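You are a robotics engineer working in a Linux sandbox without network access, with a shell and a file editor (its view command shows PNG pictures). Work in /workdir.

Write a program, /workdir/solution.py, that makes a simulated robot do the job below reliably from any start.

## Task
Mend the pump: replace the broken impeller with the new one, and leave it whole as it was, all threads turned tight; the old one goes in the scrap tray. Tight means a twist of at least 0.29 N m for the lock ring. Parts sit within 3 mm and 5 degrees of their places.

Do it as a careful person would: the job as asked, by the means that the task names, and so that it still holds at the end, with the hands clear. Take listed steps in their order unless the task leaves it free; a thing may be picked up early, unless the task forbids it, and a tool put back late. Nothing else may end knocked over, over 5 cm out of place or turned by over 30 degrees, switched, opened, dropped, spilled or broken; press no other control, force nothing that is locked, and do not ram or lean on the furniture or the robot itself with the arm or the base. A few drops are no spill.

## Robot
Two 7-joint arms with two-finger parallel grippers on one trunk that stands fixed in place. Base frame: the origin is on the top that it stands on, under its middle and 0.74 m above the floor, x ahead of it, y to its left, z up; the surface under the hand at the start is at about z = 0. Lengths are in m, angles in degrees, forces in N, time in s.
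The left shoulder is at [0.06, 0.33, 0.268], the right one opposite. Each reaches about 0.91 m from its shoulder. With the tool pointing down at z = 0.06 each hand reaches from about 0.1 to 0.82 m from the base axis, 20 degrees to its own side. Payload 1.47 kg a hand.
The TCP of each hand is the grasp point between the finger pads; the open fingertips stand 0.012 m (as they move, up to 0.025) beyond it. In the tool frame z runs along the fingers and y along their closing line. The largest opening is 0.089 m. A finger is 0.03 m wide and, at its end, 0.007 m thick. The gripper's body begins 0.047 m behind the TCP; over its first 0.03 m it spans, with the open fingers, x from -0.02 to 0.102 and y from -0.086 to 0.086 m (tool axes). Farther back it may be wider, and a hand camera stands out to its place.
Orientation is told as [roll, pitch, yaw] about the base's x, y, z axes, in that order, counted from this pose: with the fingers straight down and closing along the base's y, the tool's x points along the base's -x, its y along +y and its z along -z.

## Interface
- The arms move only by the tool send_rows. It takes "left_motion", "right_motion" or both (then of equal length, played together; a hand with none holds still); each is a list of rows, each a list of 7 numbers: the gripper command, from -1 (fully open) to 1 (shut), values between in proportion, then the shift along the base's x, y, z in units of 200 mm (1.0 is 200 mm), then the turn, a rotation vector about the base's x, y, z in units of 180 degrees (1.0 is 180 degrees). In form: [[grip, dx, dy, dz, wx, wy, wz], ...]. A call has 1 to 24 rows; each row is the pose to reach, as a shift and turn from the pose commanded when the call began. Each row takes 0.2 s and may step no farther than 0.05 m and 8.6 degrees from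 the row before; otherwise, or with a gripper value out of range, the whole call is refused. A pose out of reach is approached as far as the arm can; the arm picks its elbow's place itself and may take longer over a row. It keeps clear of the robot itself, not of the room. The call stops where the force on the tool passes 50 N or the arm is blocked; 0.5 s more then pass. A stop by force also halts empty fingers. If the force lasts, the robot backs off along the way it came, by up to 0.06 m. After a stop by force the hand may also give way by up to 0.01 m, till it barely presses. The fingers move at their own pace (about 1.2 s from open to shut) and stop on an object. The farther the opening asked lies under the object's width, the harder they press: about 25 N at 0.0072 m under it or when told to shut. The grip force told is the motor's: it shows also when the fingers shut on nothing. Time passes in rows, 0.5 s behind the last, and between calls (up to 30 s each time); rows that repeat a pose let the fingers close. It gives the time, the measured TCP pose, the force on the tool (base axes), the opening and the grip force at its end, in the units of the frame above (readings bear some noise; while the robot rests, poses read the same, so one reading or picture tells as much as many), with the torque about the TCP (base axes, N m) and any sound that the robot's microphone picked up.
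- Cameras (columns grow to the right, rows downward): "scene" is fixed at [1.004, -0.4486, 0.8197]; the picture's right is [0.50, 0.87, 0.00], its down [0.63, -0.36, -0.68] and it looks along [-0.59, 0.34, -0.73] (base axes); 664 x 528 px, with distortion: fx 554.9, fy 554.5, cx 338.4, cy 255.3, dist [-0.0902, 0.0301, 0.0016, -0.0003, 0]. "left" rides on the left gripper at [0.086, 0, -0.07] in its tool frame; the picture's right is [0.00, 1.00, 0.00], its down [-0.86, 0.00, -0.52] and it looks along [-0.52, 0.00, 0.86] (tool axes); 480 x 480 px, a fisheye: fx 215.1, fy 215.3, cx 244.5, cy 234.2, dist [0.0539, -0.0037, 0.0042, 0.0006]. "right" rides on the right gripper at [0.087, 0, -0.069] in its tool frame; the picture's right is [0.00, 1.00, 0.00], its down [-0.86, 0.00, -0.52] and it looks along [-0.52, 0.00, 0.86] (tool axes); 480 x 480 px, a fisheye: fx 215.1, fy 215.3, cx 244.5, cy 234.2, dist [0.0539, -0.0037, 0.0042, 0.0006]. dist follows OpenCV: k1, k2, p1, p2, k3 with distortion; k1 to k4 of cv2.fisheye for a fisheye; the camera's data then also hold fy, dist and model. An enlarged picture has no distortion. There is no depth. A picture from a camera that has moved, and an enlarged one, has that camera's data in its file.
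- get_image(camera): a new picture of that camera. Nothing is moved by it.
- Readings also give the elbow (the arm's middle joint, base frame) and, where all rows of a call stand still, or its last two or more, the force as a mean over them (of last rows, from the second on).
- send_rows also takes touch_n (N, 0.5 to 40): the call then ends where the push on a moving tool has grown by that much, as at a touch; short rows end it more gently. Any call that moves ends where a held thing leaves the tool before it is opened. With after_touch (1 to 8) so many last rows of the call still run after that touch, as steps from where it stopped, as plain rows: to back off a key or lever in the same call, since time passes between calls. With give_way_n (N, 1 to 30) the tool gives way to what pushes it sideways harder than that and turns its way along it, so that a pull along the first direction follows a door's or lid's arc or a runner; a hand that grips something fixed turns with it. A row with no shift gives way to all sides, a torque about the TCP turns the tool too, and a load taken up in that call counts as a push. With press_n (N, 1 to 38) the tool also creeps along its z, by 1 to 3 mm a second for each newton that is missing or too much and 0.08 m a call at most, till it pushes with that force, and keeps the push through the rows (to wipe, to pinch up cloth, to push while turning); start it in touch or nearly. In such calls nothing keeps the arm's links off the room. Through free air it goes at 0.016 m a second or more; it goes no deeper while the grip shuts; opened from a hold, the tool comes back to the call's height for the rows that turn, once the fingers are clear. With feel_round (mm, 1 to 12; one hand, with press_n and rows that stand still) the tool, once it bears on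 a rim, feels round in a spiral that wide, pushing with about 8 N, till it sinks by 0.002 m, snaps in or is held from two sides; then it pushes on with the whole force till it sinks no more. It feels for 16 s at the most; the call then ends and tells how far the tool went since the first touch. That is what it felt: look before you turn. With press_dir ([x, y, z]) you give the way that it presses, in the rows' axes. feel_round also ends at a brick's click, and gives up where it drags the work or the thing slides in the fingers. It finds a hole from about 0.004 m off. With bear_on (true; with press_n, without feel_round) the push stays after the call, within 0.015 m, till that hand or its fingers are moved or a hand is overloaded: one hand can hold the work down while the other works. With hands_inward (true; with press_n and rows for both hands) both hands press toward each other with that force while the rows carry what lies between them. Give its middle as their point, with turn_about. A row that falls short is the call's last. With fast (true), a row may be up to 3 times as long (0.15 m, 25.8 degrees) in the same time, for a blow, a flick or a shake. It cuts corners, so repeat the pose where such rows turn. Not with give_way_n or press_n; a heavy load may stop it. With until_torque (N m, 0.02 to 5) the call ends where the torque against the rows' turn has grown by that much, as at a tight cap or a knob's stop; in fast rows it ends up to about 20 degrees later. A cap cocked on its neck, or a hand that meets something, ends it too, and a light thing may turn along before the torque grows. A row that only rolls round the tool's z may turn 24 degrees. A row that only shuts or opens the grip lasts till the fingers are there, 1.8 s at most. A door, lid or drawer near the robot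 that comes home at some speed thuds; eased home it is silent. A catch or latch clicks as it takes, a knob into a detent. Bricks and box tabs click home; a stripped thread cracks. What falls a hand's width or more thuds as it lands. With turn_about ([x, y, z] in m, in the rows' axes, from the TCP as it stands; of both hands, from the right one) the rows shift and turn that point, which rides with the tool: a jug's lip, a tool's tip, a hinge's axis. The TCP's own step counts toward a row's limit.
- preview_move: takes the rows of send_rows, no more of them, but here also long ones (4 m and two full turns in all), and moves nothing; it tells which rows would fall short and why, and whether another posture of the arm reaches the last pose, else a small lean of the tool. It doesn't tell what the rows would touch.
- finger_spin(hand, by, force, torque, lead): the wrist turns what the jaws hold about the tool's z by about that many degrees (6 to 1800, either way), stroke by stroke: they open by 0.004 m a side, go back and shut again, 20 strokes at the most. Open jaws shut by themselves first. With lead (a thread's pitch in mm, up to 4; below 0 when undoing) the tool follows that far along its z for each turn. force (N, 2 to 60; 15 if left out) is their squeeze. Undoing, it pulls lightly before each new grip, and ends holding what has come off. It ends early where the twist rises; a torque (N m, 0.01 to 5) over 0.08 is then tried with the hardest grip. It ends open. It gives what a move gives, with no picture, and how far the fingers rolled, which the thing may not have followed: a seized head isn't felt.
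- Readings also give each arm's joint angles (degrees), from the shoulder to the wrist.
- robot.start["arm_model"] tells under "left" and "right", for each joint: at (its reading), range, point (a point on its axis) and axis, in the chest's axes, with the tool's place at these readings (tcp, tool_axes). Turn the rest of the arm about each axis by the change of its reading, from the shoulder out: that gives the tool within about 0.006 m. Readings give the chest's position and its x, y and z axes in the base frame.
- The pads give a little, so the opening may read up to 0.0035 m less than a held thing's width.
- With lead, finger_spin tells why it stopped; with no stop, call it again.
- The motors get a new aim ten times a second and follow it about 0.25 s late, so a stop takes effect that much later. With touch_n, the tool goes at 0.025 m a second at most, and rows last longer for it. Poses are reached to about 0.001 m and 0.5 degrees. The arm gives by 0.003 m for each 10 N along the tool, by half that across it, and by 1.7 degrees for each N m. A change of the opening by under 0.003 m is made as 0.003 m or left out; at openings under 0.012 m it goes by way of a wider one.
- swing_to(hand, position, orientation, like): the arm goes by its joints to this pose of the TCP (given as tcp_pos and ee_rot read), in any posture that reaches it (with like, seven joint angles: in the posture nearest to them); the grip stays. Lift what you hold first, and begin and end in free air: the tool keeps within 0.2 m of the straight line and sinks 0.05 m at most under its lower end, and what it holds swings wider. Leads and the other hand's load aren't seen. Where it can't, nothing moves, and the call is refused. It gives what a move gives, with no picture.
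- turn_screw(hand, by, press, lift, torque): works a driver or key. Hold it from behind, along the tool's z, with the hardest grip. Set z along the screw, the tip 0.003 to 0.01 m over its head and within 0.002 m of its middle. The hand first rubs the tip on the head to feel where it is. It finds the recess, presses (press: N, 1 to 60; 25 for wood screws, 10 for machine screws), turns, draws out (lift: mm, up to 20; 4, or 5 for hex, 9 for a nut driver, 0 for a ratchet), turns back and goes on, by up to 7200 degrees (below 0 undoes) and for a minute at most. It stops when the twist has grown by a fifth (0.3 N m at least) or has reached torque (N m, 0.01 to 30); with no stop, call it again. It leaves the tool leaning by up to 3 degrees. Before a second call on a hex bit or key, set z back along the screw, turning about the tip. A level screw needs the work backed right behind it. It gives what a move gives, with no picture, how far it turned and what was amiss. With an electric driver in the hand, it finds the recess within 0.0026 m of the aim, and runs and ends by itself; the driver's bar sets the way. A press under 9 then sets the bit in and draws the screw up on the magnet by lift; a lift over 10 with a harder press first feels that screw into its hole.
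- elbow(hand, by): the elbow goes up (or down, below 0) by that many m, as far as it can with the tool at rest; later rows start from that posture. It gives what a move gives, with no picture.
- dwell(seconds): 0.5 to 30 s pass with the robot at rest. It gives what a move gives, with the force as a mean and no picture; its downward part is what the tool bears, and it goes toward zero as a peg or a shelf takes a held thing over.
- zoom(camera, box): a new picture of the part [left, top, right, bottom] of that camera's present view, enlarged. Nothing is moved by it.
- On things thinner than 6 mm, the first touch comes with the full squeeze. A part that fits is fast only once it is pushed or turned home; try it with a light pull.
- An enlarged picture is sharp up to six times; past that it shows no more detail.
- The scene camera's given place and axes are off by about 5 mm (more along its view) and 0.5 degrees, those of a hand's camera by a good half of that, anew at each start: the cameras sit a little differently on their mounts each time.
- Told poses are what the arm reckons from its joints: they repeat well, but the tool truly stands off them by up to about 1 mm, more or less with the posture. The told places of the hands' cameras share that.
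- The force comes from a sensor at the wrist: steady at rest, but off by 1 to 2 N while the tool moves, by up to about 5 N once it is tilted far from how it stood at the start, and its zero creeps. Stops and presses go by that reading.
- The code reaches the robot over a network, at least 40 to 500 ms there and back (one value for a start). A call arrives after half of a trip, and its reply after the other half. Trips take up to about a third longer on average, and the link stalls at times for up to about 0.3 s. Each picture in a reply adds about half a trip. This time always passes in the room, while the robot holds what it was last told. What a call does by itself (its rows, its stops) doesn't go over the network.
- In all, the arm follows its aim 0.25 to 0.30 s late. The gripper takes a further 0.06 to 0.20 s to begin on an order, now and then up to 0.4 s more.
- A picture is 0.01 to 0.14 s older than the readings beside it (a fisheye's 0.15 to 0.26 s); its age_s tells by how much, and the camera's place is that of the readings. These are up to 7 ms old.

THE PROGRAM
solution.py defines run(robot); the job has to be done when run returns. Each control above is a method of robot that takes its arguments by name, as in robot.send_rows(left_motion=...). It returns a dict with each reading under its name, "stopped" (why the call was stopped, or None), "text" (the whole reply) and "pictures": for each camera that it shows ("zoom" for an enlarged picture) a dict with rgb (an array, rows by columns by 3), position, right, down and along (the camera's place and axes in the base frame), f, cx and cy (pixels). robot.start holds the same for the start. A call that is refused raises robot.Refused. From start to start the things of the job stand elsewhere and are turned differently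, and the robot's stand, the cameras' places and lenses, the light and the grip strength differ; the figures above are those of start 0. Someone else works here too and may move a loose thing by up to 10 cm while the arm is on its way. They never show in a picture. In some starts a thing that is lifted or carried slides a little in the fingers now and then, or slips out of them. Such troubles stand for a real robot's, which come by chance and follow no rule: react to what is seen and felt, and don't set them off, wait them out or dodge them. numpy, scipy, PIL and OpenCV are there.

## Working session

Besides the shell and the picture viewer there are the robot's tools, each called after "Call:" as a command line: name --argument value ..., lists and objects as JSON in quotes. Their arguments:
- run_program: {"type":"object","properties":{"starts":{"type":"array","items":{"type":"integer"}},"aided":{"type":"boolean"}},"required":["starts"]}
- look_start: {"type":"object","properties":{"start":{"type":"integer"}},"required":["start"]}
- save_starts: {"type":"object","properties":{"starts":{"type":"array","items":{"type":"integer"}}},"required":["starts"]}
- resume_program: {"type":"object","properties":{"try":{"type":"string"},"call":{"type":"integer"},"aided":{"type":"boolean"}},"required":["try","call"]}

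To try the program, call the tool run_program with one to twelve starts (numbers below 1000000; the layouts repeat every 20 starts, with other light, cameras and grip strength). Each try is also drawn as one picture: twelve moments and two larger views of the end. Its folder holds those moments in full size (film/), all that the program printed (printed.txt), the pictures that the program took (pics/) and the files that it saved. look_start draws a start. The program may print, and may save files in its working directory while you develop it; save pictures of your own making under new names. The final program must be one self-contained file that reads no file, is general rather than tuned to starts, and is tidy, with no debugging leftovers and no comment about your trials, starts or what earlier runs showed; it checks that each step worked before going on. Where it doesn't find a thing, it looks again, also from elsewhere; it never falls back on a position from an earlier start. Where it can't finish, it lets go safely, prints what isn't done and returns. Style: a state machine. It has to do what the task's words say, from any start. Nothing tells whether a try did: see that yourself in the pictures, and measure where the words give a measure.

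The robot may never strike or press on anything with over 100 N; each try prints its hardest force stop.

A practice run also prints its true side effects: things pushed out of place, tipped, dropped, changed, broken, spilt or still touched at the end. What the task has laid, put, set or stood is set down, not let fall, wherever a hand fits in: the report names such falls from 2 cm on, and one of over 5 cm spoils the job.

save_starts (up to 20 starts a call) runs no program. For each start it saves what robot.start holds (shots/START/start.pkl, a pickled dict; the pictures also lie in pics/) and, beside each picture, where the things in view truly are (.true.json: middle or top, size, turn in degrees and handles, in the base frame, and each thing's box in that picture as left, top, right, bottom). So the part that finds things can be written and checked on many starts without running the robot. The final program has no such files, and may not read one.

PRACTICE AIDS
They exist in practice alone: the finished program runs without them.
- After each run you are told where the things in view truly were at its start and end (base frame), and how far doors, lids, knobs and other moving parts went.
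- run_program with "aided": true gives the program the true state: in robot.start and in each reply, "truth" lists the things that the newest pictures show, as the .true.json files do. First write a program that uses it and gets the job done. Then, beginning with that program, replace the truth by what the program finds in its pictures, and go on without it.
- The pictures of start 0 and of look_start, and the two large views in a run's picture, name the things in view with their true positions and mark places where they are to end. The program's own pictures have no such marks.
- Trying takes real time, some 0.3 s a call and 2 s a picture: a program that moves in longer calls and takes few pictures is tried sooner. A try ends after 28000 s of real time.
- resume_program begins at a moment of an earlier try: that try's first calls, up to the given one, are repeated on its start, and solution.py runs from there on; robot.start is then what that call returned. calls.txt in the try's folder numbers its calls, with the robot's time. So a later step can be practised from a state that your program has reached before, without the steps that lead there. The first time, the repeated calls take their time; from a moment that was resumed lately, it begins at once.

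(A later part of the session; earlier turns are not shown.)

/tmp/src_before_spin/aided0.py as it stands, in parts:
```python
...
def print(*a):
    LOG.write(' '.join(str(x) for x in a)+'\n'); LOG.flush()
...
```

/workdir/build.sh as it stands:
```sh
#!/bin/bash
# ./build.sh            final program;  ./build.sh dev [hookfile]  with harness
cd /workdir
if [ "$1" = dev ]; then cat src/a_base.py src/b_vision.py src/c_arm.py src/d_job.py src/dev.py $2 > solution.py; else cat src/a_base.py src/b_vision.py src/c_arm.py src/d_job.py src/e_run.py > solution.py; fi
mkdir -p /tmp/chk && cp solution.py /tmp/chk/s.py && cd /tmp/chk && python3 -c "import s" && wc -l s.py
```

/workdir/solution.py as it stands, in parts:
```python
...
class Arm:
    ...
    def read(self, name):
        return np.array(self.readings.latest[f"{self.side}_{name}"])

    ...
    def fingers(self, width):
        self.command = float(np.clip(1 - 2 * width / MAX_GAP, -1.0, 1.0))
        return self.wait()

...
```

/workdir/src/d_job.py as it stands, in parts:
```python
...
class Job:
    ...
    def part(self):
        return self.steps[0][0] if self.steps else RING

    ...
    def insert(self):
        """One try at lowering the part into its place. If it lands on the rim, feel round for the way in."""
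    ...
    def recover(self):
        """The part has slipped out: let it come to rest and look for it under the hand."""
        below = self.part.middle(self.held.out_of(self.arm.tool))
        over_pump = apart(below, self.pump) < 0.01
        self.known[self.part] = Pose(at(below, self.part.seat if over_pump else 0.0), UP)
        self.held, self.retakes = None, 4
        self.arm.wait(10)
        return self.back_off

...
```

Call:
run_program --starts '[100,101,102,103,104,105,106,107,108,109]' --aided false

```text
start 100: the program ran to its end; ended at 686 s after 459 calls; force stops 0; side effects: none; picture: runs/045_start100/film.png
truly, at the start (base frame, m): new impeller middle [0.673, -0.264, 0.035], turned -25.0 degrees; pump cover middle [0.55, -0.075, 0.108], turned 0.0 degrees; lock ring middle [0.55, -0.075, 0.089], turned 0.0 degrees; pump scrap top [0.28, -0.075, 0.004], turned 0.0 degrees; leaflet middle [0.534, 0.17, 0.133], turned 4.0 degrees; scrap tray middle [0.28, -0.075, 0.015], turned 0.0 degrees; impeller holder middle [0.623, -0.22, 0.009], turned -15.0 degrees
truly, at the end (base frame, m): new impeller middle [0.55, -0.075, 0.075], turned -3.0 degrees; pump cover middle [0.55, -0.075, 0.108], turned 3.0 degrees; lock ring middle [0.55, -0.075, 0.089], turned 88.0 degrees; broken impeller middle [0.293, -0.071, 0.039], turned -9.0 degrees; pump scrap top [0.28, -0.075, 0.004], turned 0.0 degrees; leaflet middle [0.534, 0.17, 0.133], turned 4.0 degrees; impeller holder middle [0.623, -0.22, 0.009], turned -15.0 degrees; scrap tray middle [0.28, -0.075, 0.015], turned 0.0 degrees
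The pump is mended; its lock ring was turned tight with 0.45 N m.

start 101: the program ran to its end; ended at 655 s after 444 calls; force stops 0; side effects: none; picture: runs/045_start101/film.png
truly, at the start (base frame, m): new impeller middle [0.38, -0.03, 0.035], turned 90.0 degrees; pump cover middle [0.45, 0.075, 0.108], turned -180.0 degrees; lock ring middle [0.45, 0.075, 0.089], turned -180.0 degrees; pump scrap top [0.72, 0.075, 0.004], turned -180.0 degrees; impeller holder middle [0.26, 0.11, 0.009], turned -180.0 degrees; leaflet middle [0.59, -0.211, 0.133], turned 173.0 degrees
truly, at the end (base frame, m): pump cover middle [0.45, 0.075, 0.108], turned -146.0 degrees; lock ring middle [0.45, 0.075, 0.089], turned -95.0 degrees; broken impeller middle [0.714, 0.07, 0.039], turned 101.0 degrees; pump scrap top [0.72, 0.075, 0.004], turned 180.0 degrees; impeller holder middle [0.26, 0.11, 0.009], turned -180.0 degrees; leaflet middle [0.59, -0.211, 0.133], turned 173.0 degrees; scrap tray middle [0.72, 0.075, 0.015], turned 180.0 degrees
The pump is mended; its lock ring was turned tight with 0.45 N m.

start 102: the program ran to its end; ended at 606 s after 441 calls; force stops 0; side effects: none; picture: runs/045_start102/film.png
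truly, at the start (base frame, m): new impeller middle [0.153, -0.068, 0.035], turned 30.0 degrees; pump cover middle [0.275, 0.05, 0.108], turned -90.0 degrees; lock ring middle [0.275, 0.05, 0.089], turned -90.0 degrees; pump scrap top [0.275, 0.32, 0.004], turned -90.0 degrees; scrap tray middle [0.275, 0.32, 0.015], turned -90.0 degrees; leaflet middle [0.607, 0.079, 0.133], turned -101.0 degrees; impeller holder middle [0.147, -0.135, 0.009], turned -119.0 degrees
truly, at the end (base frame, m): pump cover middle [0.275, 0.05, 0.108], turned -90.0 degrees; lock ring middle [0.275, 0.05, 0.089], turned -11.0 degrees; broken impeller middle [0.276, 0.309, 0.039], turned -12.0 degrees; pump scrap top [0.275, 0.32, 0.004], turned -90.0 degrees; impeller holder middle [0.147, -0.135, 0.009], turned -119.0 degrees; leaflet middle [0.607, 0.079, 0.133], turned -101.0 degrees; scrap tray middle [0.275, 0.32, 0.015], turned -90.0 degrees
The pump is mended; its lock ring was turned tight with 0.45 N m.

start 103: the program ran to its end; ended at 657 s after 455 calls; force stops 0; side effects: none; picture: runs/045_start103/film.png
truly, at the start (base frame, m): new impeller middle [0.34, 0.059, 0.035], turned 92.0 degrees; pump cover middle [0.275, 0.15, 0.108], turned -90.0 degrees; lock ring middle [0.275, 0.15, 0.089], turned -90.0 degrees; pump scrap top [0.275, 0.42, 0.004], turned -90.0 degrees; scrap tray middle [0.275, 0.42, 0.015], turned -90.0 degrees; leaflet middle [0.54, 0.147, 0.133], turned -75.0 degrees; impeller holder middle [0.24, -0.04, 0.009], turned -90.0 degrees
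truly, at the end (base frame, m): pump cover middle [0.275, 0.149, 0.108], turned -90.0 degrees; lock ring middle [0.275, 0.15, 0.089], turned -102.0 degrees; broken impeller middle [0.278, 0.414, 0.039], turned 31.0 degrees; pump scrap top [0.275, 0.42, 0.004], turned -90.0 degrees; leaflet middle [0.54, 0.147, 0.133], turned -75.0 degrees; impeller holder middle [0.24, -0.04, 0.009], turned -90.0 degrees; scrap tray middle [0.275, 0.42, 0.015], turned -90.0 degrees
The pump is mended; its lock ring was turned tight with 0.45 N m.

start 104: the program ran to its end; ended at 703 s after 476 calls; force stops 0; side effects: none; picture: runs/045_start104/film.png
truly, at the start (base frame, m): new impeller middle [0.121, -0.143, 0.035], turned 158.0 degrees; pump cover middle [0.225, 0.0, 0.108], turned -90.0 degrees; lock ring middle [0.225, 0.0, 0.089], turned -90.0 degrees; pump scrap top [0.225, 0.27, 0.004], turned -90.0 degrees; leaflet middle [0.539, 0.013, 0.133], turned -108.0 degrees; scrap tray middle [0.225, 0.27, 0.015], turned -90.0 degrees; impeller holder middle [0.19, -0.19, 0.009], turned -90.0 degrees
truly, at the end (base frame, m): pump cover middle [0.225, 0.0, 0.108], turned -56.0 degrees; lock ring middle [0.225, 0.0, 0.089], turned 12.0 degrees; broken impeller middle [0.229, 0.261, 0.039], turned -138.0 degrees; pump scrap top [0.225, 0.27, 0.004], turned -90.0 degrees; impeller holder middle [0.19, -0.19, 0.009], turned -90.0 degrees; leaflet middle [0.539, 0.013, 0.133], turned -108.0 degrees; scrap tray middle [0.225, 0.27, 0.015], turned -90.0 degrees
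The pump is mended; its lock ring was turned tight with 0.45 N m.

start 105: the program ran to its end; ended at 736 s after 476 calls; force stops 0; side effects: none; picture: runs/045_start105/film.png
truly, at the start (base frame, m): new impeller middle [0.218, -0.072, 0.035], turned 117.0 degrees; pump cover middle [0.275, 0.1, 0.108], turned -90.0 degrees; lock ring middle [0.275, 0.1, 0.089], turned -90.0 degrees; broken impeller middle [0.275, 0.1, 0.075], turned -90.0 degrees; pump scrap top [0.275, 0.37, 0.004], turned -90.0 degrees; leaflet middle [0.488, 0.224, 0.133], turned -89.0 degrees; scrap tray middle [0.275, 0.37, 0.015], turned -90.0 degrees; impeller holder middle [0.262, -0.07, 0.009], turned -124.0 degrees
truly, at the end (base frame, m): pump cover middle [0.274, 0.1, 0.108], turned -89.0 degrees; lock ring middle [0.275, 0.1, 0.089], turned -7.0 degrees; broken impeller middle [0.274, 0.361, 0.039], turned -95.0 degrees; pump scrap top [0.275, 0.37, 0.004], turned -90.0 degrees; leaflet middle [0.488, 0.224, 0.133], turned -89.0 degrees; impeller holder middle [0.262, -0.07, 0.009], turned -124.0 degrees; scrap tray middle [0.275, 0.37, 0.015], turned -90.0 degrees
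The pump is mended; its lock ring was turned tight with 0.45 N m.

start 106: the program ran to its end; ended at 632 s after 432 calls; force stops 0; side effects: none; picture: runs/045_start106/film.png
truly, at the start (base frame, m): new impeller middle [0.661, -0.285, 0.035], turned 0.0 degrees; pump cover middle [0.55, -0.075, 0.108], turned 0.0 degrees; lock ring middle [0.55, -0.075, 0.089], turned 0.0 degrees; pump scrap top [0.28, -0.075, 0.004], turned 0.0 degrees; scrap tray middle [0.28, -0.075, 0.015], turned 0.0 degrees; leaflet middle [0.652, 0.295, 0.133], turned 20.0 degrees
truly, at the end (base frame, m): new impeller middle [0.55, -0.075, 0.075], turned 21.0 degrees; pump cover middle [0.55, -0.075, 0.108], turned 2.0 degrees; lock ring middle [0.55, -0.075, 0.089], turned 118.0 degrees; broken impeller middle [0.288, -0.072, 0.039], turned -39.0 degrees; pump scrap top [0.28, -0.075, 0.004], turned 0.0 degrees; impeller holder middle [0.74, -0.11, 0.009], turned 0.0 degrees; scrap tray middle [0.28, -0.075, 0.015], turned 0.0 degrees
The pump is mended; its lock ring was turned tight with 0.45 N m.

start 107: the program ran to its end; ended at 829 s after 470 calls; force stops 0; side effects: none; picture: runs/045_start107/film.png
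truly, at the start (base frame, m): new impeller middle [0.486, 0.115, 0.039], turned 131.0 degrees; pump cover middle [0.55, 0.075, 0.108], turned 180.0 degrees; lock ring middle [0.55, 0.075, 0.089], turned 180.0 degrees; pump scrap top [0.82, 0.075, 0.004], turned 180.0 degrees; impeller holder middle [0.36, 0.11, 0.009], turned 180.0 degrees
truly, at the end (base frame, m): pump cover middle [0.549, 0.075, 0.108], turned 176.0 degrees; lock ring middle [0.55, 0.075, 0.089], turned -137.0 degrees; broken impeller middle [0.813, 0.073, 0.039], turned 99.0 degrees; pump scrap top [0.82, 0.075, 0.004], turned 180.0 degrees; impeller holder middle [0.36, 0.11, 0.009], turned 180.0 degrees; leaflet middle [0.667, -0.222, 0.133], turned -175.0 degrees; scrap tray middle [0.82, 0.075, 0.015], turned 180.0 degrees
The pump is mended; its lock ring was turned tight with 0.45 N m.

start 108: the program ran to its end; ended at 723 s after 434 calls; force stops 0; side effects: none; picture: runs/045_start108/film.png
truly, at the start (base frame, m): new impeller middle [0.387, 0.033, 0.035], turned -13.0 degrees; pump cover middle [0.275, 0.1, 0.108], turned -90.0 degrees; lock ring middle [0.275, 0.1, 0.089], turned -90.0 degrees; broken impeller middle [0.275, 0.1, 0.075], turned -90.0 degrees; pump scrap top [0.275, 0.37, 0.004], turned -90.0 degrees; scrap tray middle [0.275, 0.37, 0.015], turned -90.0 degrees; leaflet middle [0.635, 0.161, 0.133], turned -100.0 degrees; impeller holder middle [0.24, -0.09, 0.009], turned -90.0 degrees
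truly, at the end (base frame, m): pump cover middle [0.275, 0.1, 0.108], turned -89.0 degrees; lock ring middle [0.275, 0.1, 0.089], turned -8.0 degrees; broken impeller middle [0.274, 0.362, 0.039], turned 21.0 degrees; pump scrap top [0.275, 0.37, 0.004], turned -90.0 degrees; impeller holder middle [0.24, -0.09, 0.009], turned -90.0 degrees; scrap tray middle [0.275, 0.37, 0.015], turned -90.0 degrees; leaflet middle [0.635, 0.161, 0.133], turned -100.0 degrees
The pump is mended; its lock ring was turned tight with 0.45 N m.

start 109: the program ran to its end; ended at 683 s after 445 calls; force stops 0; side effects: none; picture: runs/045_start109/film.png
truly, at the start (base frame, m): new impeller middle [0.439, -0.04, 0.035], turned -122.0 degrees; pump cover middle [0.55, -0.075, 0.108], turned 0.0 degrees; lock ring middle [0.55, -0.075, 0.089], turned 0.0 degrees; pump scrap top [0.28, -0.075, 0.004], turned 0.0 degrees; scrap tray middle [0.28, -0.075, 0.015], turned 0.0 degrees; leaflet middle [0.677, 0.205, 0.133], turned -14.0 degrees
truly, at the end (base frame, m): new impeller middle [0.55, -0.075, 0.075], turned -132.0 degrees; pump cover middle [0.55, -0.075, 0.108], turned 2.0 degrees; lock ring middle [0.55, -0.075, 0.089], turned 71.0 degrees; broken impeller middle [0.291, -0.073, 0.039], turned 21.0 degrees; pump scrap top [0.28, -0.075, 0.004], turned 0.0 degrees; impeller holder middle [0.74, -0.11, 0.009], turned 0.0 degrees; leaflet middle [0.677, 0.205, 0.133], turned -14.0 degrees; scrap tray middle [0.28, -0.075, 0.015], turned 0.0 degrees
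The pump is mended; its lock ring was turned tight with 0.45 N m.
```

View /workdir/runs/045_start101/film.png

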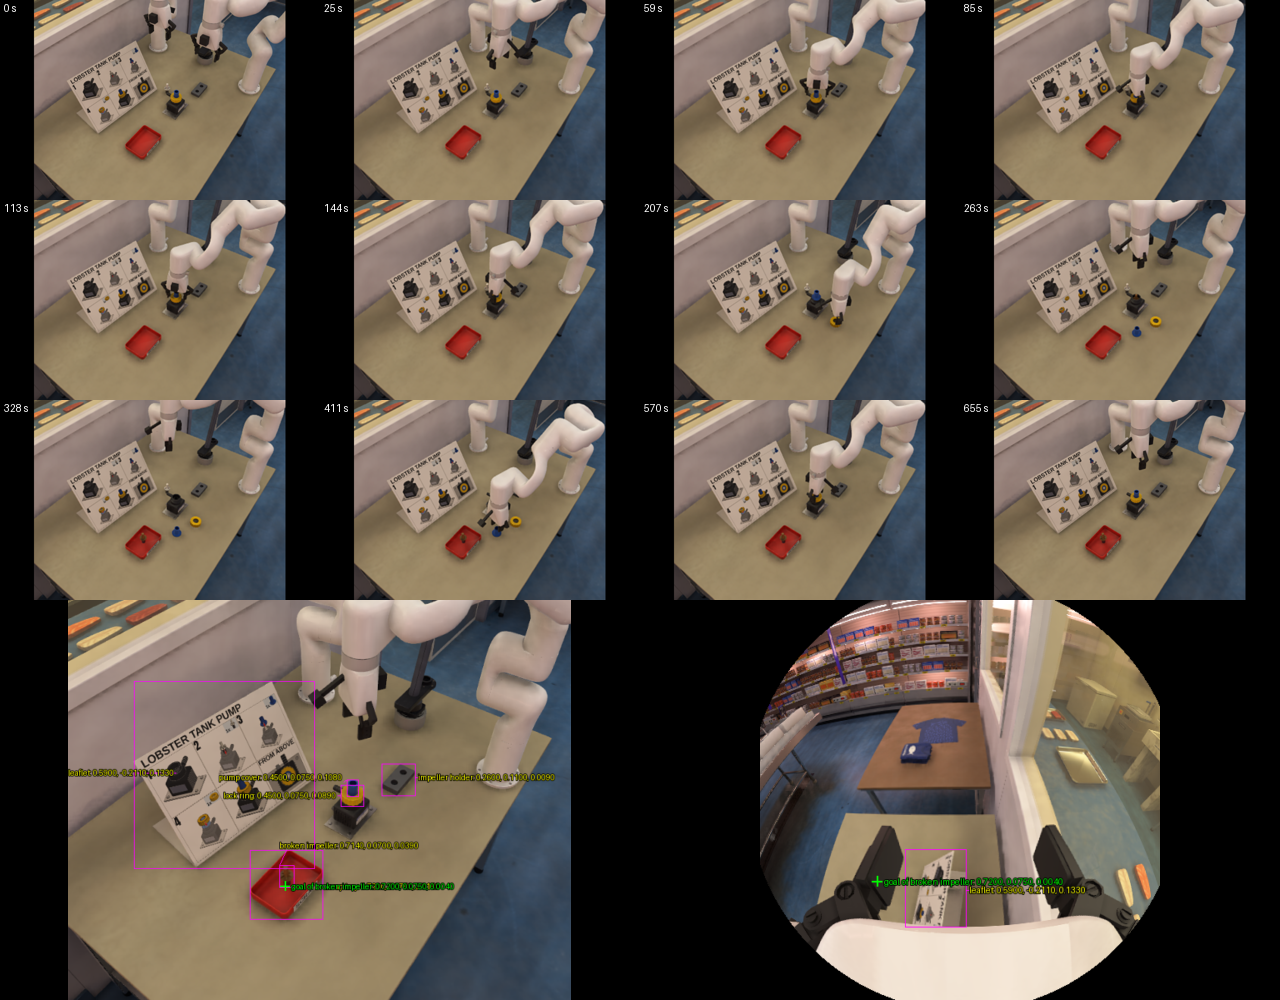

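```bash
cd /workdir && ls runs/045_start101 runs/045_start101/film; head -30 runs/045_start101/calls.txt | cut -c1-250; cat runs/045_start101/printed.txt
```

```text
runs/045_start101:
calls.txt
film
film.png
pics
printed.txt
solution.py

runs/045_start101/film:
00_0s.png
01_25s.png
02_59s.png
03_85s.png
04_113s.png
05_144s.png
06_207s.png
07_263s.png
08_328s.png
09_411s.png
10_570s.png
11_655s.png
1 0.6 s get_image
2 1.8 s send_rows
3 1.9 s zoom
4 3.3 s send_rows
5 5.9 s send_rows
6 8.8 s send_rows
7 12.1 s send_rows
8 13.2 s send_rows
9 14.3 s send_rows
10 18.7 s send_rows
11 20.1 s swing_to
12 24.6 s send_rows
13 25.8 s send_rows
14 26.9 s send_rows
15 27.1 s get_image
16 29.7 s send_rows
17 30.8 s send_rows
18 31.0 s get_image
19 33.4 s send_rows
20 34.5 s send_rows
21 34.7 s get_image
22 35.8 s send_rows
23 36.0 s zoom
24 38.2 s send_rows
25 39.3 s send_rows
26 39.5 s zoom
27 41.8 s send_rows
28 42.9 s send_rows
29 43.1 s zoom
30 45.3 s send_rows
The pump is mended; its lock ring was turned tight with 0.45 N m.
```

```bash
cd /workdir && ls runs/045_start101/pics | head -20; ls runs/045_start101/pics | wc -l; for s in 100 101 102 103 104 105 106 107 108 109; do echo $s $(ls runs/045_start$s/pics/*zoom*.png 2>/dev/null | wc -l) $(ls runs/045_start$s/pics/*.png | wc -l); done; cat src/dev.py | head -80
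```

```text
000_left.json
000_left.png
000_right.json
000_right.png
000_scene.json
000_scene.png
001_left.json
001_left.png
003_zoom.json
003_zoom.png
019_left.json
019_left.png
023_left.json
023_left.png
026_left.json
026_left.png
029_zoom.json
029_zoom.png
032_zoom.json
032_zoom.png
136
100 50 73
101 46 68
102 46 68
103 47 69
104 51 74
105 49 71
106 46 68
107 46 68
108 46 68
109 46 68


# ======== development harness ========
import resource, pickle, time, traceback, os
np.set_printoptions(precision=1, suppress=True, linewidth=200)
LOG = open('log.txt', 'w'); DATA = []; TRUTH = {}; J = [None]
NAMES = {RING: 'lock ring', COVER: 'pump cover', OLD: 'broken impeller', NEW: 'new impeller', CLOSED: 'lock ring'}
def log(*a):
    LOG.write(' '.join(str(x) for x in a) + '\n'); LOG.flush()
def now():
    return J[0].main.readings.latest['t']
class Spy:
    def __init__(s, r): s.r = r; s.start = r.start; s.Refused = r.Refused; s.note(r.start)
    def note(s, x):
        for t in x.get('truth', []): TRUTH[t['name']] = t
    def __getattr__(s, n):
        f = getattr(s.r, n)
        def g(**k):
            try: x = f(**k)
            except s.Refused as e: log('      REFUSED', n, str(e)[:200]); raise
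            s.note(x)
            if n == 'send_rows':
                ex = [l for l in x['text'].split('\n') if not l.startswith(('left_', 'right_', 'chest', 't:', 'left joints', 'right joints'))]
                sd = 'left' if 'left_motion' in k else 'right'
                if J[0] and J[0].held is not None and ('touch_n' in k or 'feel_round' in k) and J[0].state == 'insert':
                    rot = Rotation.from_euler('xyz', x[sd + '_ee_rot'], degrees=True).as_matrix() @ TOOL_DOWN
                    log('        foot', (J[0].held.out_of(Frame(np.array(x[sd + '_tcp_pos']), rot)).foot - J[0].pump) * 1000)
                if x['stopped'] or any(w in x['text'] for w in ('reach', 'sound', 'thud', 'click', 'crack', 'leant', 'first touch')): log('      !', x['t'], x[sd + '_tcp_pos'], x[sd + '_wrist_force'], x[sd + '_wrist_torque'], [e[:150] for e in ex])
            if n == 'finger_spin':
                sd = k['hand']; y = s.r.get_image(camera=sd); s.note(y)
                log('      spin', k, x['t'], x['stopped'], x[sd + '_tcp_pos'], x[sd + '_ee_rot'], x[sd + '_joint angles'], [l for l in x['text'].split('\n') if not l.startswith(('left', 'right', 'chest', 't:'))], 'yaw', TRUTH.get('lock ring', {}).get('yaw'))
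            if n == 'preview_move' and 'fall short' in x['text']: log('      preview:', x['text'][:140].replace('\n', ' '))
            return x
        return g
def terr(part, pose):
    t = TRUTH.get(NAMES[part])
    if pose is None: return 'none' + (f" truth {t['centre']} {t['tilt']}" if t else '')
    m = pose.point(.01) if part is CLOSED else part.middle(pose)
    return f"mid {m*1000} tilt {pose.tilt:.1f}" + (f" ERR {(m-t['centre'])*1000} ttilt {t['tilt']}" if t else '')
def keep(tag, v, part, extra):
    p = dict(v.picture); p['rgb'] = cv2.imencode('.jpg', p['rgb'][..., ::-1], [1, 97])[1]
    DATA.append(dict(tag=tag, jpg=1, pic=p, hand=(tuple(v.hand[0]), v.hand[1]) if v.hand else None, table=v.camera.table, error=v.camera.error, name=NAMES[part], closed=part is CLOSED, truth=TRUTH.get(NAMES[part]), pump=J[0].pump, cam=v.camera.name, **extra))
_best = best_fit
def best_fit(part, view, groups, leeway, reach, axes=np.eye(3), others=(), **k):
    t = time.time(); f = _best(part, view, groups, leeway, reach, axes, others, **k)
    if DATA and J[-1] is view: DATA[-1]['fits'].append((f.pose and tuple(f.pose), f.score))
    else: keep('fit', view, part, dict(id=id(view), fits=[(f.pose and tuple(f.pose), f.score)], first=tuple(groups[0][0]), others=[(o.name, tuple(p)) for o, p in others])); J[1:] = [view]
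    log(f"    fit#{len(DATA)-1} {part.name} {view.camera.name} n{sum(map(len,groups))} sc {f.score:.2f} {terr(part, f.pose)} ({time.time()-t:.1f}s)")
    return f
def spy_state(name):
    f = getattr(Job, name)
    def g(self, *a):
        if name != 'give_up': log(f"{now():6.1f} {name.upper()} [{len(self.steps)}] {self.arm.side} tcp {self.arm.tool.pos*1000} tw {self.arm.twist_of(self.arm.tool):.0f} gap {self.arm.gap} j {self.arm.read('joint angles').round().astype(int).tolist()} ey {self.arm.read('elbow')[1]:.2f}" + (f" held {self.held.foot*1000} ang {self.held_angle():.1f}" if self.held is not None else ''))
        self.state = name
        try:
            if name in HOOKS: HOOKS[name](self)
            return f(self, *a)
        except (Slipped, Blocked, Stuck) as e:
            log('   EXC', type(e).__name__, e, [f'{x.name}:{x.lineno}' for x in traceback.extract_tb(e.__traceback__)[1:]]); raise
    g.__name__ = name; setattr(Job, name, g)
for _n in 'survey measure_pump take_stock locate grasp unscrew lift inspect set_down scrap insert let_go screw_on tighten check refit finish recover back_off give_up'.split(): spy_state(_n)
def spy_result(name, fmt):
    f = getattr(Job, name)
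    def g(self, *a, **k):
        r = f(self, *a, **k); log('   ', name, fmt(self, r)); return r
    setattr(Job, name, g)
spy_result('choose_grip', lambda s, r: f'{s.arm.side} {r and tuple(map(float, r))}'.replace('.0,', ',').replace('.0)', ')'))
spy_result('tighten', lambda s, r: f"tight {s.is_tight} ring yaw {TRUTH.get('lock ring', {}).get('yaw')}"); Job.tighten.__name__ = 'tighten'
spy_result('unwind', lambda s, r: f"UNWOUND {s.arm.side} {s.arm.tool.pos*1000} {s.arm.read('joint angles')}")
spy_result('ring_height', lambda s, r: r and round(r * 1000, 2))
spy_result('measure_grip', lambda s, r: f'{r} {s.held.foot*1000} {s.held_angle():.1f}')
_route = Job.route
def route(self, goal):
    r = _route(self, goal)
    if r[0].pos[2] > max(self.arm.aim.pos[2], TRAVEL) + .001: log('    HIGH ROUTE', self.arm.aim.pos * 1000, goal.pos * 1000)
    return r
Job.route = route
_easiest = Job.easiest
def easiest(self, frames, costs, tries=None, gap=None):
    i = _easiest(self, frames, costs, tries, gap); c = [max(self.crowding(x, gap or self.part.width + SPARE) for x in f) for f in frames]
```

```bash
cd /workdir && cat > sheet.py <<'EOF'
import sys, glob, cv2, numpy as np
def tile(files, size, cols):
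    ims=[]
    for f,label in files:
        im=cv2.resize(cv2.imread(f),size,interpolation=cv2.INTER_AREA)
        cv2.putText(im,label,(2,12),0,.4,(0,255,0),1); ims.append(im)
    while len(ims)%cols: ims.append(np.zeros_like(ims[0]))
    return np.vstack([np.hstack(ims[i:i+cols]) for i in range(0,len(ims),cols)])
mode=sys.argv[1]; runs=sys.argv[2:]
if mode=='zooms':
    fs=[(f,f.split('/')[-1][:3]) for f in sorted(glob.glob(f'runs/{runs[0]}/pics/*zoom.png'))]
    cv2.imwrite('view/a.png',tile(fs,(160,160),9))
elif mode=='end':
    fs=[(sorted(glob.glob(f'runs/{r}/film/*.png'))[-1],r) for r in runs]
    cv2.imwrite('view/a.png',tile(fs,(440,350),4))
elif mode=='tail':
    fs=[]
    for r in runs:
        z=sorted(glob.glob(f'runs/{r}/pics/*zoom.png'))[-22:]
        fs+=[(f,r[-3:]+' '+f.split('/')[-1][:3]) for f in z[::2]]
    cv2.imwrite('view/a.png',tile(fs,(140,140),11))
EOF
python3 sheet.py zooms 045_start104; cp view/a.png view/b.png; python3 sheet.py end $(for s in 100 101 102 103 104 105 106 107 108 109; do echo 045_start$s; done)
```

```text
(no output)
```

View /workdir/view/a.png

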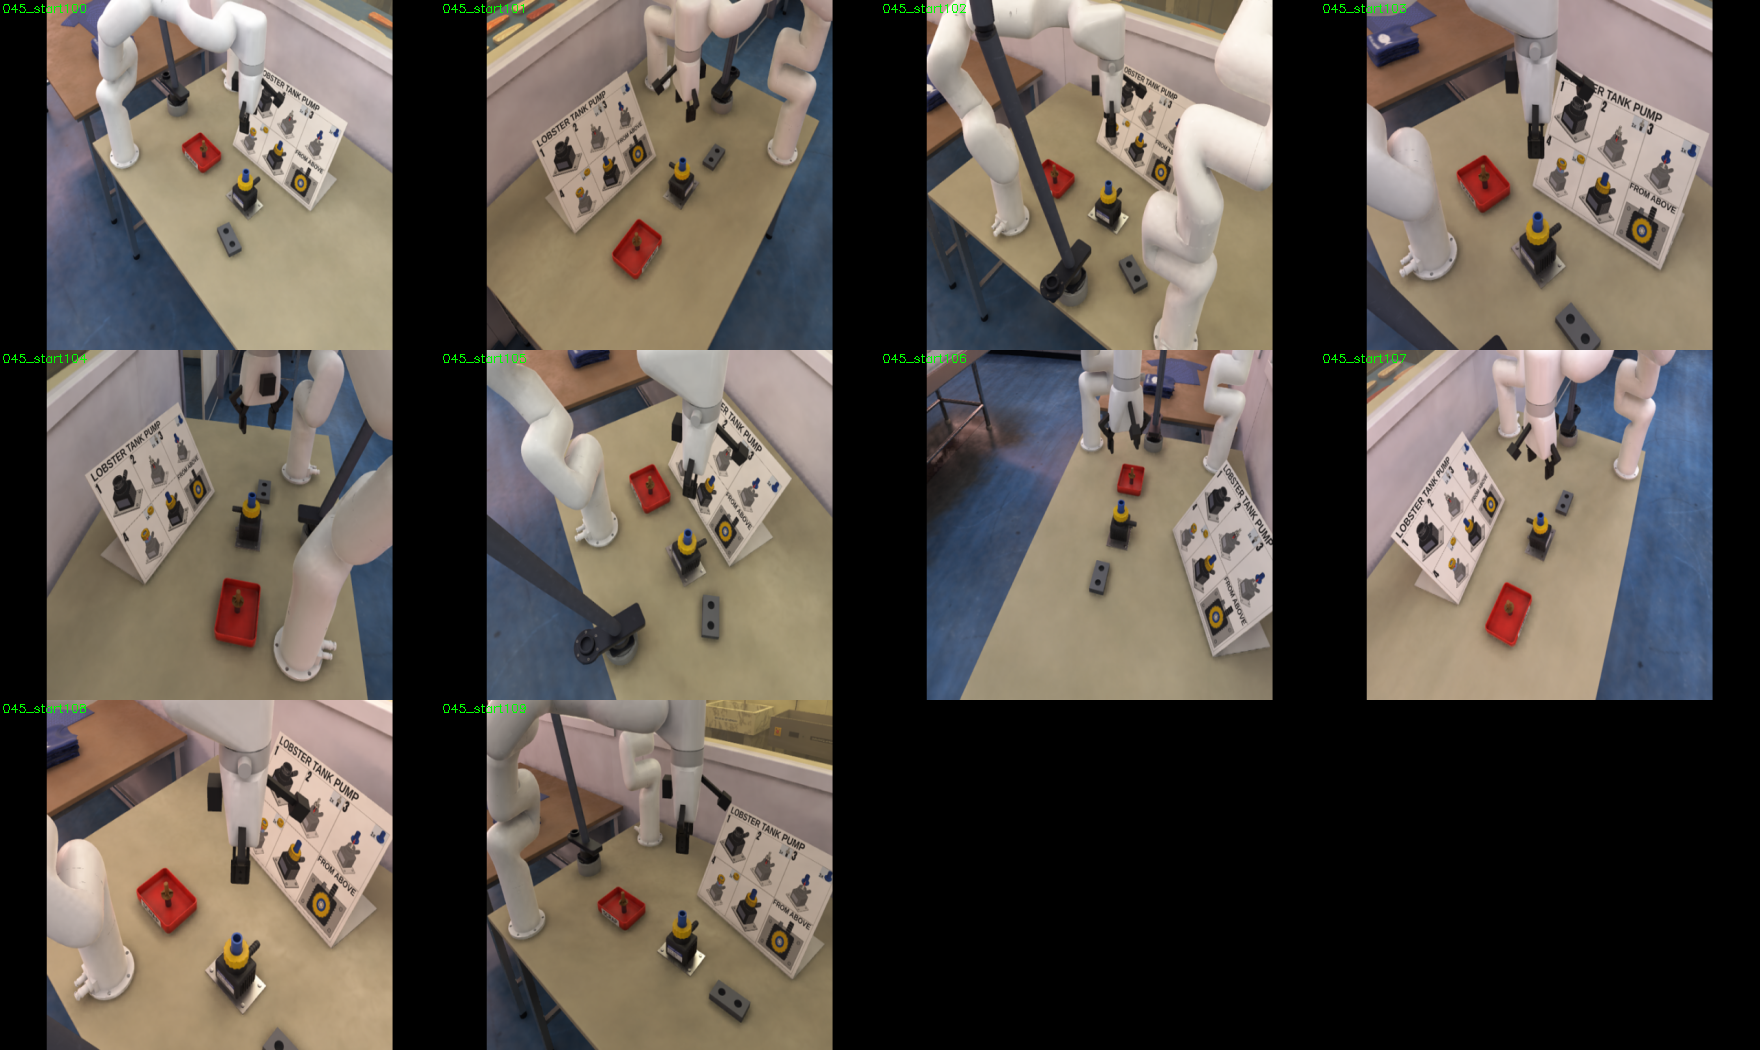

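View /workdir/view/b.png

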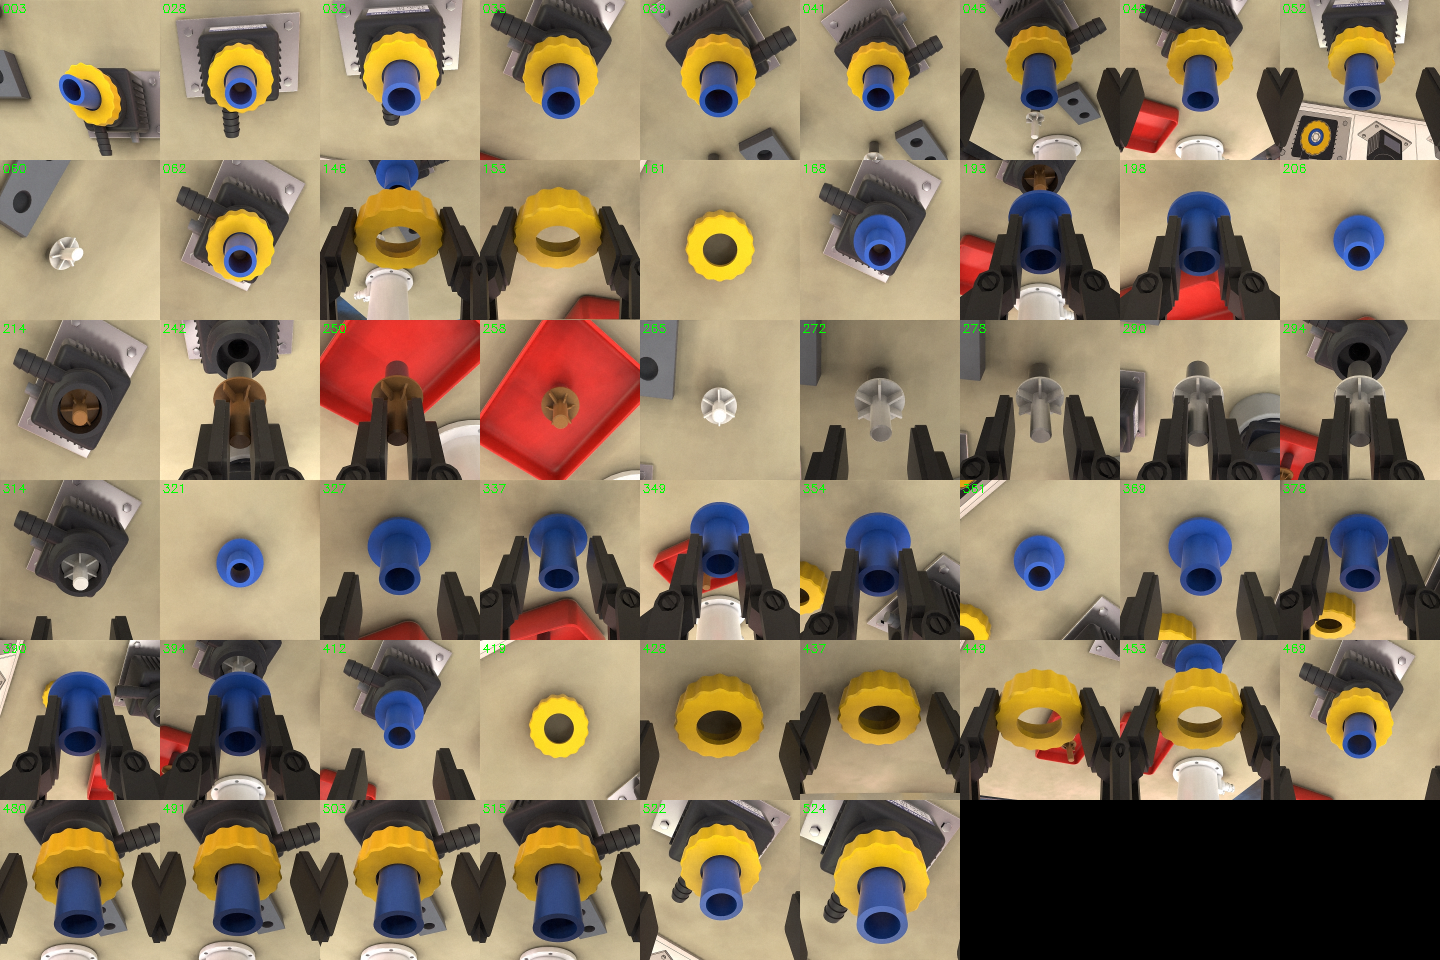

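```bash
cd /workdir && cp solution.py /tmp/solution_045.py && python3 - <<'EOF'
import sys; sys.path.insert(0,'/tmp')
p='src/d_job.py'
s=open(p).read()
old='''        """The part has slipped out: let it come to rest and look for it under the hand."""
'''
new=old+'''        print(f"The {self.part.name} slipped out of the fingers.")
'''
assert s.count(old)==1
open(p,'w').write(s.replace(old,new))
EOF
./build.sh && diff /tmp/solution_045.py solution.py; python3 -m py_compile solution.py && md5sum solution.py
```

```text
1586 s.py
1140a1141
>         print(f"The {self.part.name} slipped out of the fingers.")
d5d0c9ca3a51fc49d98c62f71c817660  solution.py
```

Call:
run_program --starts '[110,111,112,113,114,115,116,117,118,119]' --aided false

```text
start 110: the program ran to its end; ended at 678 s after 451 calls; force stops 0; side effects: none; picture: runs/046_start110/film.png
truly, at the start (base frame, m): new impeller middle [0.148, 0.019, 0.035], turned -154.0 degrees; pump cover middle [0.275, 0.1, 0.108], turned -90.0 degrees; lock ring middle [0.275, 0.1, 0.089], turned -90.0 degrees; broken impeller middle [0.275, 0.1, 0.075], turned -90.0 degrees; pump scrap top [0.275, 0.37, 0.004], turned -90.0 degrees; leaflet middle [0.504, -0.019, 0.133], turned -96.0 degrees; scrap tray middle [0.275, 0.37, 0.015], turned -90.0 degrees; impeller holder middle [0.24, -0.09, 0.009], turned -90.0 degrees
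truly, at the end (base frame, m): pump cover middle [0.275, 0.099, 0.108], turned -90.0 degrees; lock ring middle [0.275, 0.1, 0.089], turned -3.0 degrees; broken impeller middle [0.281, 0.361, 0.039], turned -37.0 degrees; pump scrap top [0.275, 0.37, 0.004], turned -90.0 degrees; leaflet middle [0.504, -0.019, 0.133], turned -96.0 degrees; impeller holder middle [0.24, -0.09, 0.009], turned -90.0 degrees; scrap tray middle [0.275, 0.37, 0.015], turned -90.0 degrees
The pump is mended; its lock ring was turned tight with 0.45 N m.

start 111: the program ran to its end; ended at 707 s after 436 calls; force stops 0; side effects: none; picture: runs/046_start111/film.png
truly, at the start (base frame, m): new impeller middle [0.195, -0.051, 0.035], turned 154.0 degrees; pump cover middle [0.225, 0.05, 0.108], turned -90.0 degrees; lock ring middle [0.225, 0.05, 0.089], turned -90.0 degrees; pump scrap top [0.225, 0.32, 0.004], turned -90.0 degrees; leaflet middle [0.543, 0.108, 0.133], turned -89.0 degrees; scrap tray middle [0.225, 0.32, 0.015], turned -90.0 degrees; impeller holder middle [0.19, -0.14, 0.009], turned -90.0 degrees
truly, at the end (base frame, m): pump cover middle [0.225, 0.05, 0.108], turned -88.0 degrees; lock ring middle [0.225, 0.05, 0.089], turned -26.0 degrees; broken impeller middle [0.227, 0.31, 0.039], turned -157.0 degrees; pump scrap top [0.225, 0.32, 0.004], turned -90.0 degrees; impeller holder middle [0.19, -0.14, 0.009], turned -90.0 degrees; leaflet middle [0.543, 0.108, 0.133], turned -89.0 degrees; scrap tray middle [0.225, 0.32, 0.015], turned -90.0 degrees
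The pump is mended; its lock ring was turned tight with 0.45 N m.

start 112: the program ran to its end; ended at 662 s after 497 calls; force stops 0; side effects: none; picture: runs/046_start112/film.png
truly, at the start (base frame, m): new impeller middle [0.66, 0.002, 0.035], turned -161.0 degrees; pump cover middle [0.55, -0.075, 0.108], turned 0.0 degrees; lock ring middle [0.55, -0.075, 0.089], turned 0.0 degrees; pump scrap top [0.28, -0.075, 0.004], turned 0.0 degrees; leaflet middle [0.513, 0.177, 0.133], turned 12.0 degrees; scrap tray middle [0.28, -0.075, 0.015], turned 0.0 degrees
truly, at the end (base frame, m): new impeller middle [0.55, -0.075, 0.075], turned -162.0 degrees; pump cover middle [0.55, -0.075, 0.108], turned 11.0 degrees; lock ring middle [0.55, -0.075, 0.089], turned 87.0 degrees; broken impeller middle [0.29, -0.071, 0.039], turned -9.0 degrees; pump scrap top [0.28, -0.075, 0.004], turned 0.0 degrees; leaflet middle [0.513, 0.177, 0.133], turned 12.0 degrees; impeller holder middle [0.74, -0.11, 0.009], turned 0.0 degrees; scrap tray middle [0.28, -0.075, 0.015], turned 0.0 degrees
The pump is mended; its lock ring was turned tight with 0.45 N m.

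start 113: the program ran to its end; ended at 735 s after 473 calls; force stops 0; side effects: none; picture: runs/046_start113/film.png
truly, at the start (base frame, m): new impeller middle [0.315, 0.131, 0.035], turned 42.0 degrees; pump cover middle [0.225, 0.05, 0.108], turned -90.0 degrees; lock ring middle [0.225, 0.05, 0.089], turned -90.0 degrees; pump scrap top [0.225, 0.32, 0.004], turned -90.0 degrees; leaflet middle [0.591, 0.115, 0.133], turned -84.0 degrees; scrap tray middle [0.225, 0.32, 0.015], turned -90.0 degrees
truly, at the end (base frame, m): pump cover middle [0.225, 0.05, 0.108], turned -87.0 degrees; lock ring middle [0.225, 0.05, 0.089], turned 4.0 degrees; broken impeller middle [0.225, 0.312, 0.039], turned -98.0 degrees; pump scrap top [0.225, 0.32, 0.004], turned -90.0 degrees; impeller holder middle [0.19, -0.14, 0.009], turned -90.0 degrees; scrap tray middle [0.225, 0.32, 0.015], turned -90.0 degrees; leaflet middle [0.591, 0.115, 0.133], turned -84.0 degrees
The new impeller slipped out of the fingers.
The pump is mended; its lock ring was turned tight with 0.45 N m.

start 114: the program ran to its end; ended at 701 s after 442 calls; force stops 0; side effects: none; picture: runs/046_start114/film.png
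truly, at the start (base frame, m): new impeller middle [0.134, 0.055, 0.035], turned 168.0 degrees; pump cover middle [0.225, 0.0, 0.108], turned -90.0 degrees; lock ring middle [0.225, 0.0, 0.089], turned -90.0 degrees; broken impeller middle [0.225, 0.0, 0.075], turned -90.0 degrees; pump scrap top [0.225, 0.27, 0.004], turned -90.0 degrees; leaflet middle [0.567, 0.065, 0.133], turned -102.0 degrees; scrap tray middle [0.225, 0.27, 0.015], turned -90.0 degrees
truly, at the end (base frame, m): pump cover middle [0.224, 0.0, 0.108], turned -86.0 degrees; lock ring middle [0.225, 0.0, 0.089], turned -3.0 degrees; broken impeller middle [0.224, 0.261, 0.039], turned -139.0 degrees; pump scrap top [0.225, 0.27, 0.004], turned -90.0 degrees; impeller holder middle [0.19, -0.19, 0.009], turned -90.0 degrees; scrap tray middle [0.225, 0.27, 0.015], turned -90.0 degrees; leaflet middle [0.567, 0.065, 0.133], turned -102.0 degrees
The pump is mended; its lock ring was turned tight with 0.45 N m.

start 115: the program ran to its end; ended at 687 s after 479 calls; force stops 0; side effects: none; picture: runs/046_start115/film.png
truly, at the start (base frame, m): new impeller middle [0.092, 0.018, 0.035], turned -5.0 degrees; pump cover middle [0.225, 0.0, 0.108], turned -90.0 degrees; lock ring middle [0.225, 0.0, 0.089], turned -90.0 degrees; broken impeller middle [0.225, 0.0, 0.075], turned -90.0 degrees; pump scrap top [0.225, 0.27, 0.004], turned -90.0 degrees; leaflet middle [0.586, 0.038, 0.133], turned -94.0 degrees; scrap tray middle [0.225, 0.27, 0.015], turned -90.0 degrees; impeller holder middle [0.19, -0.19, 0.009], turned -90.0 degrees
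truly, at the end (base frame, m): pump cover middle [0.225, 0.0, 0.108], turned -86.0 degrees; lock ring middle [0.225, 0.0, 0.089], turned -4.0 degrees; broken impeller middle [0.229, 0.261, 0.039], turned -138.0 degrees; impeller holder middle [0.19, -0.19, 0.009], turned -90.0 degrees; scrap tray middle [0.225, 0.27, 0.015], turned -90.0 degrees; leaflet middle [0.586, 0.038, 0.133], turned -94.0 degrees
The pump is mended; its lock ring was turned tight with 0.45 N m.

start 116: the program ran to its end; ended at 682 s after 444 calls; force stops 0; side effects: none; picture: runs/046_start116/film.png
truly, at the start (base frame, m): new impeller middle [0.427, 0.241, 0.035], turned -45.0 degrees; pump cover middle [0.45, 0.075, 0.108], turned 180.0 degrees; lock ring middle [0.45, 0.075, 0.089], turned 180.0 degrees; pump scrap top [0.72, 0.075, 0.004], turned 180.0 degrees; impeller holder middle [0.371, 0.21, 0.009], turned -147.0 degrees; leaflet middle [0.478, -0.282, 0.133], turned -163.0 degrees
truly, at the end (base frame, m): pump cover middle [0.449, 0.075, 0.108], turned -176.0 degrees; lock ring middle [0.45, 0.075, 0.089], turned -87.0 degrees; broken impeller middle [0.715, 0.073, 0.039], turned -168.0 degrees; pump scrap top [0.72, 0.075, 0.004], turned 180.0 degrees; impeller holder middle [0.371, 0.21, 0.009], turned -147.0 degrees; scrap tray middle [0.72, 0.075, 0.015], turned 180.0 degrees; leaflet middle [0.478, -0.282, 0.133], turned -163.0 degrees
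The pump is mended; its lock ring was turned tight with 0.45 N m.

start 117: the program ran to its end; ended at 1220 s after 832 calls; force stops 0; side effects: none; picture: runs/046_start117/film.png
truly, at the start (base frame, m): new impeller middle [0.079, -0.176, 0.035], turned -106.0 degrees; pump cover middle [0.225, 0.05, 0.108], turned -90.0 degrees; lock ring middle [0.225, 0.05, 0.089], turned -90.0 degrees; pump scrap top [0.225, 0.32, 0.004], turned -90.0 degrees; leaflet middle [0.594, 0.104, 0.133], turned -95.0 degrees; impeller holder middle [0.19, -0.14, 0.009], turned -90.0 degrees; scrap tray middle [0.225, 0.32, 0.015], turned -90.0 degrees
truly, at the end (base frame, m): new impeller middle [0.115, 0.014, 0.016], turned -2.0 degrees; pump cover middle [0.311, -0.078, 0.023], turned -86.0 degrees; lock ring middle [0.361, 0.051, 0.01], turned -84.0 degrees; broken impeller middle [0.223, 0.31, 0.039], turned 22.0 degrees; pump scrap top [0.225, 0.32, 0.004], turned -90.0 degrees; impeller holder middle [0.19, -0.14, 0.009], turned -90.0 degrees; scrap tray middle [0.225, 0.32, 0.015], turned -90.0 degrees
Stopped: too many tries to back off. Not done: the new impeller in its place on the pump; the cover in its place on the pump; the lock ring in its place on the pump; the lock ring turned tight.

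start 118: the program ran to its end; ended at 764 s after 447 calls; force stops 0; side effects: none; picture: runs/046_start118/film.png
truly, at the start (base frame, m): new impeller middle [0.151, -0.056, 0.035], turned -148.0 degrees; pump cover middle [0.275, 0.1, 0.108], turned -90.0 degrees; lock ring middle [0.275, 0.1, 0.089], turned -90.0 degrees; broken impeller middle [0.275, 0.1, 0.075], turned -90.0 degrees; pump scrap top [0.275, 0.37, 0.004], turned -90.0 degrees; leaflet middle [0.577, 0.07, 0.133], turned -102.0 degrees; impeller holder middle [0.24, -0.09, 0.009], turned -90.0 degrees; scrap tray middle [0.275, 0.37, 0.015], turned -90.0 degrees
truly, at the end (base frame, m): pump cover middle [0.275, 0.1, 0.108], turned -90.0 degrees; lock ring middle [0.275, 0.1, 0.089], turned -25.0 degrees; broken impeller middle [0.278, 0.359, 0.039], turned -156.0 degrees; pump scrap top [0.275, 0.37, 0.004], turned -90.0 degrees; impeller holder middle [0.24, -0.09, 0.009], turned -90.0 degrees; leaflet middle [0.577, 0.07, 0.133], turned -102.0 degrees; scrap tray middle [0.275, 0.37, 0.015], turned -90.0 degrees
The pump is mended; its lock ring was turned tight with 0.45 N m.

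start 119: the program ran to its end; ended at 585 s after 438 calls; force stops 0; side effects: none; picture: runs/046_start119/film.png
truly, at the start (base frame, m): new impeller middle [0.313, 0.146, 0.035], turned 0.0 degrees; pump cover middle [0.275, 0.05, 0.108], turned -90.0 degrees; lock ring middle [0.275, 0.05, 0.089], turned -90.0 degrees; broken impeller middle [0.275, 0.05, 0.075], turned -90.0 degrees; pump scrap top [0.275, 0.32, 0.004], turned -90.0 degrees; leaflet middle [0.644, 0.108, 0.133], turned -81.0 degrees; scrap tray middle [0.275, 0.32, 0.015], turned -90.0 degrees; impeller holder middle [0.24, -0.14, 0.009], turned -90.0 degrees
truly, at the end (base frame, m): pump cover middle [0.275, 0.049, 0.108], turned -90.0 degrees; lock ring middle [0.275, 0.05, 0.089], turned -10.0 degrees; broken impeller middle [0.277, 0.309, 0.039], turned -102.0 degrees; pump scrap top [0.275, 0.32, 0.004], turned -90.0 degrees; impeller holder middle [0.24, -0.14, 0.009], turned -90.0 degrees; scrap tray middle [0.275, 0.32, 0.015], turned -90.0 degrees; leaflet middle [0.644, 0.108, 0.133], turned -81.0 degrees
The pump is mended; its lock ring was turned tight with 0.45 N m.
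```

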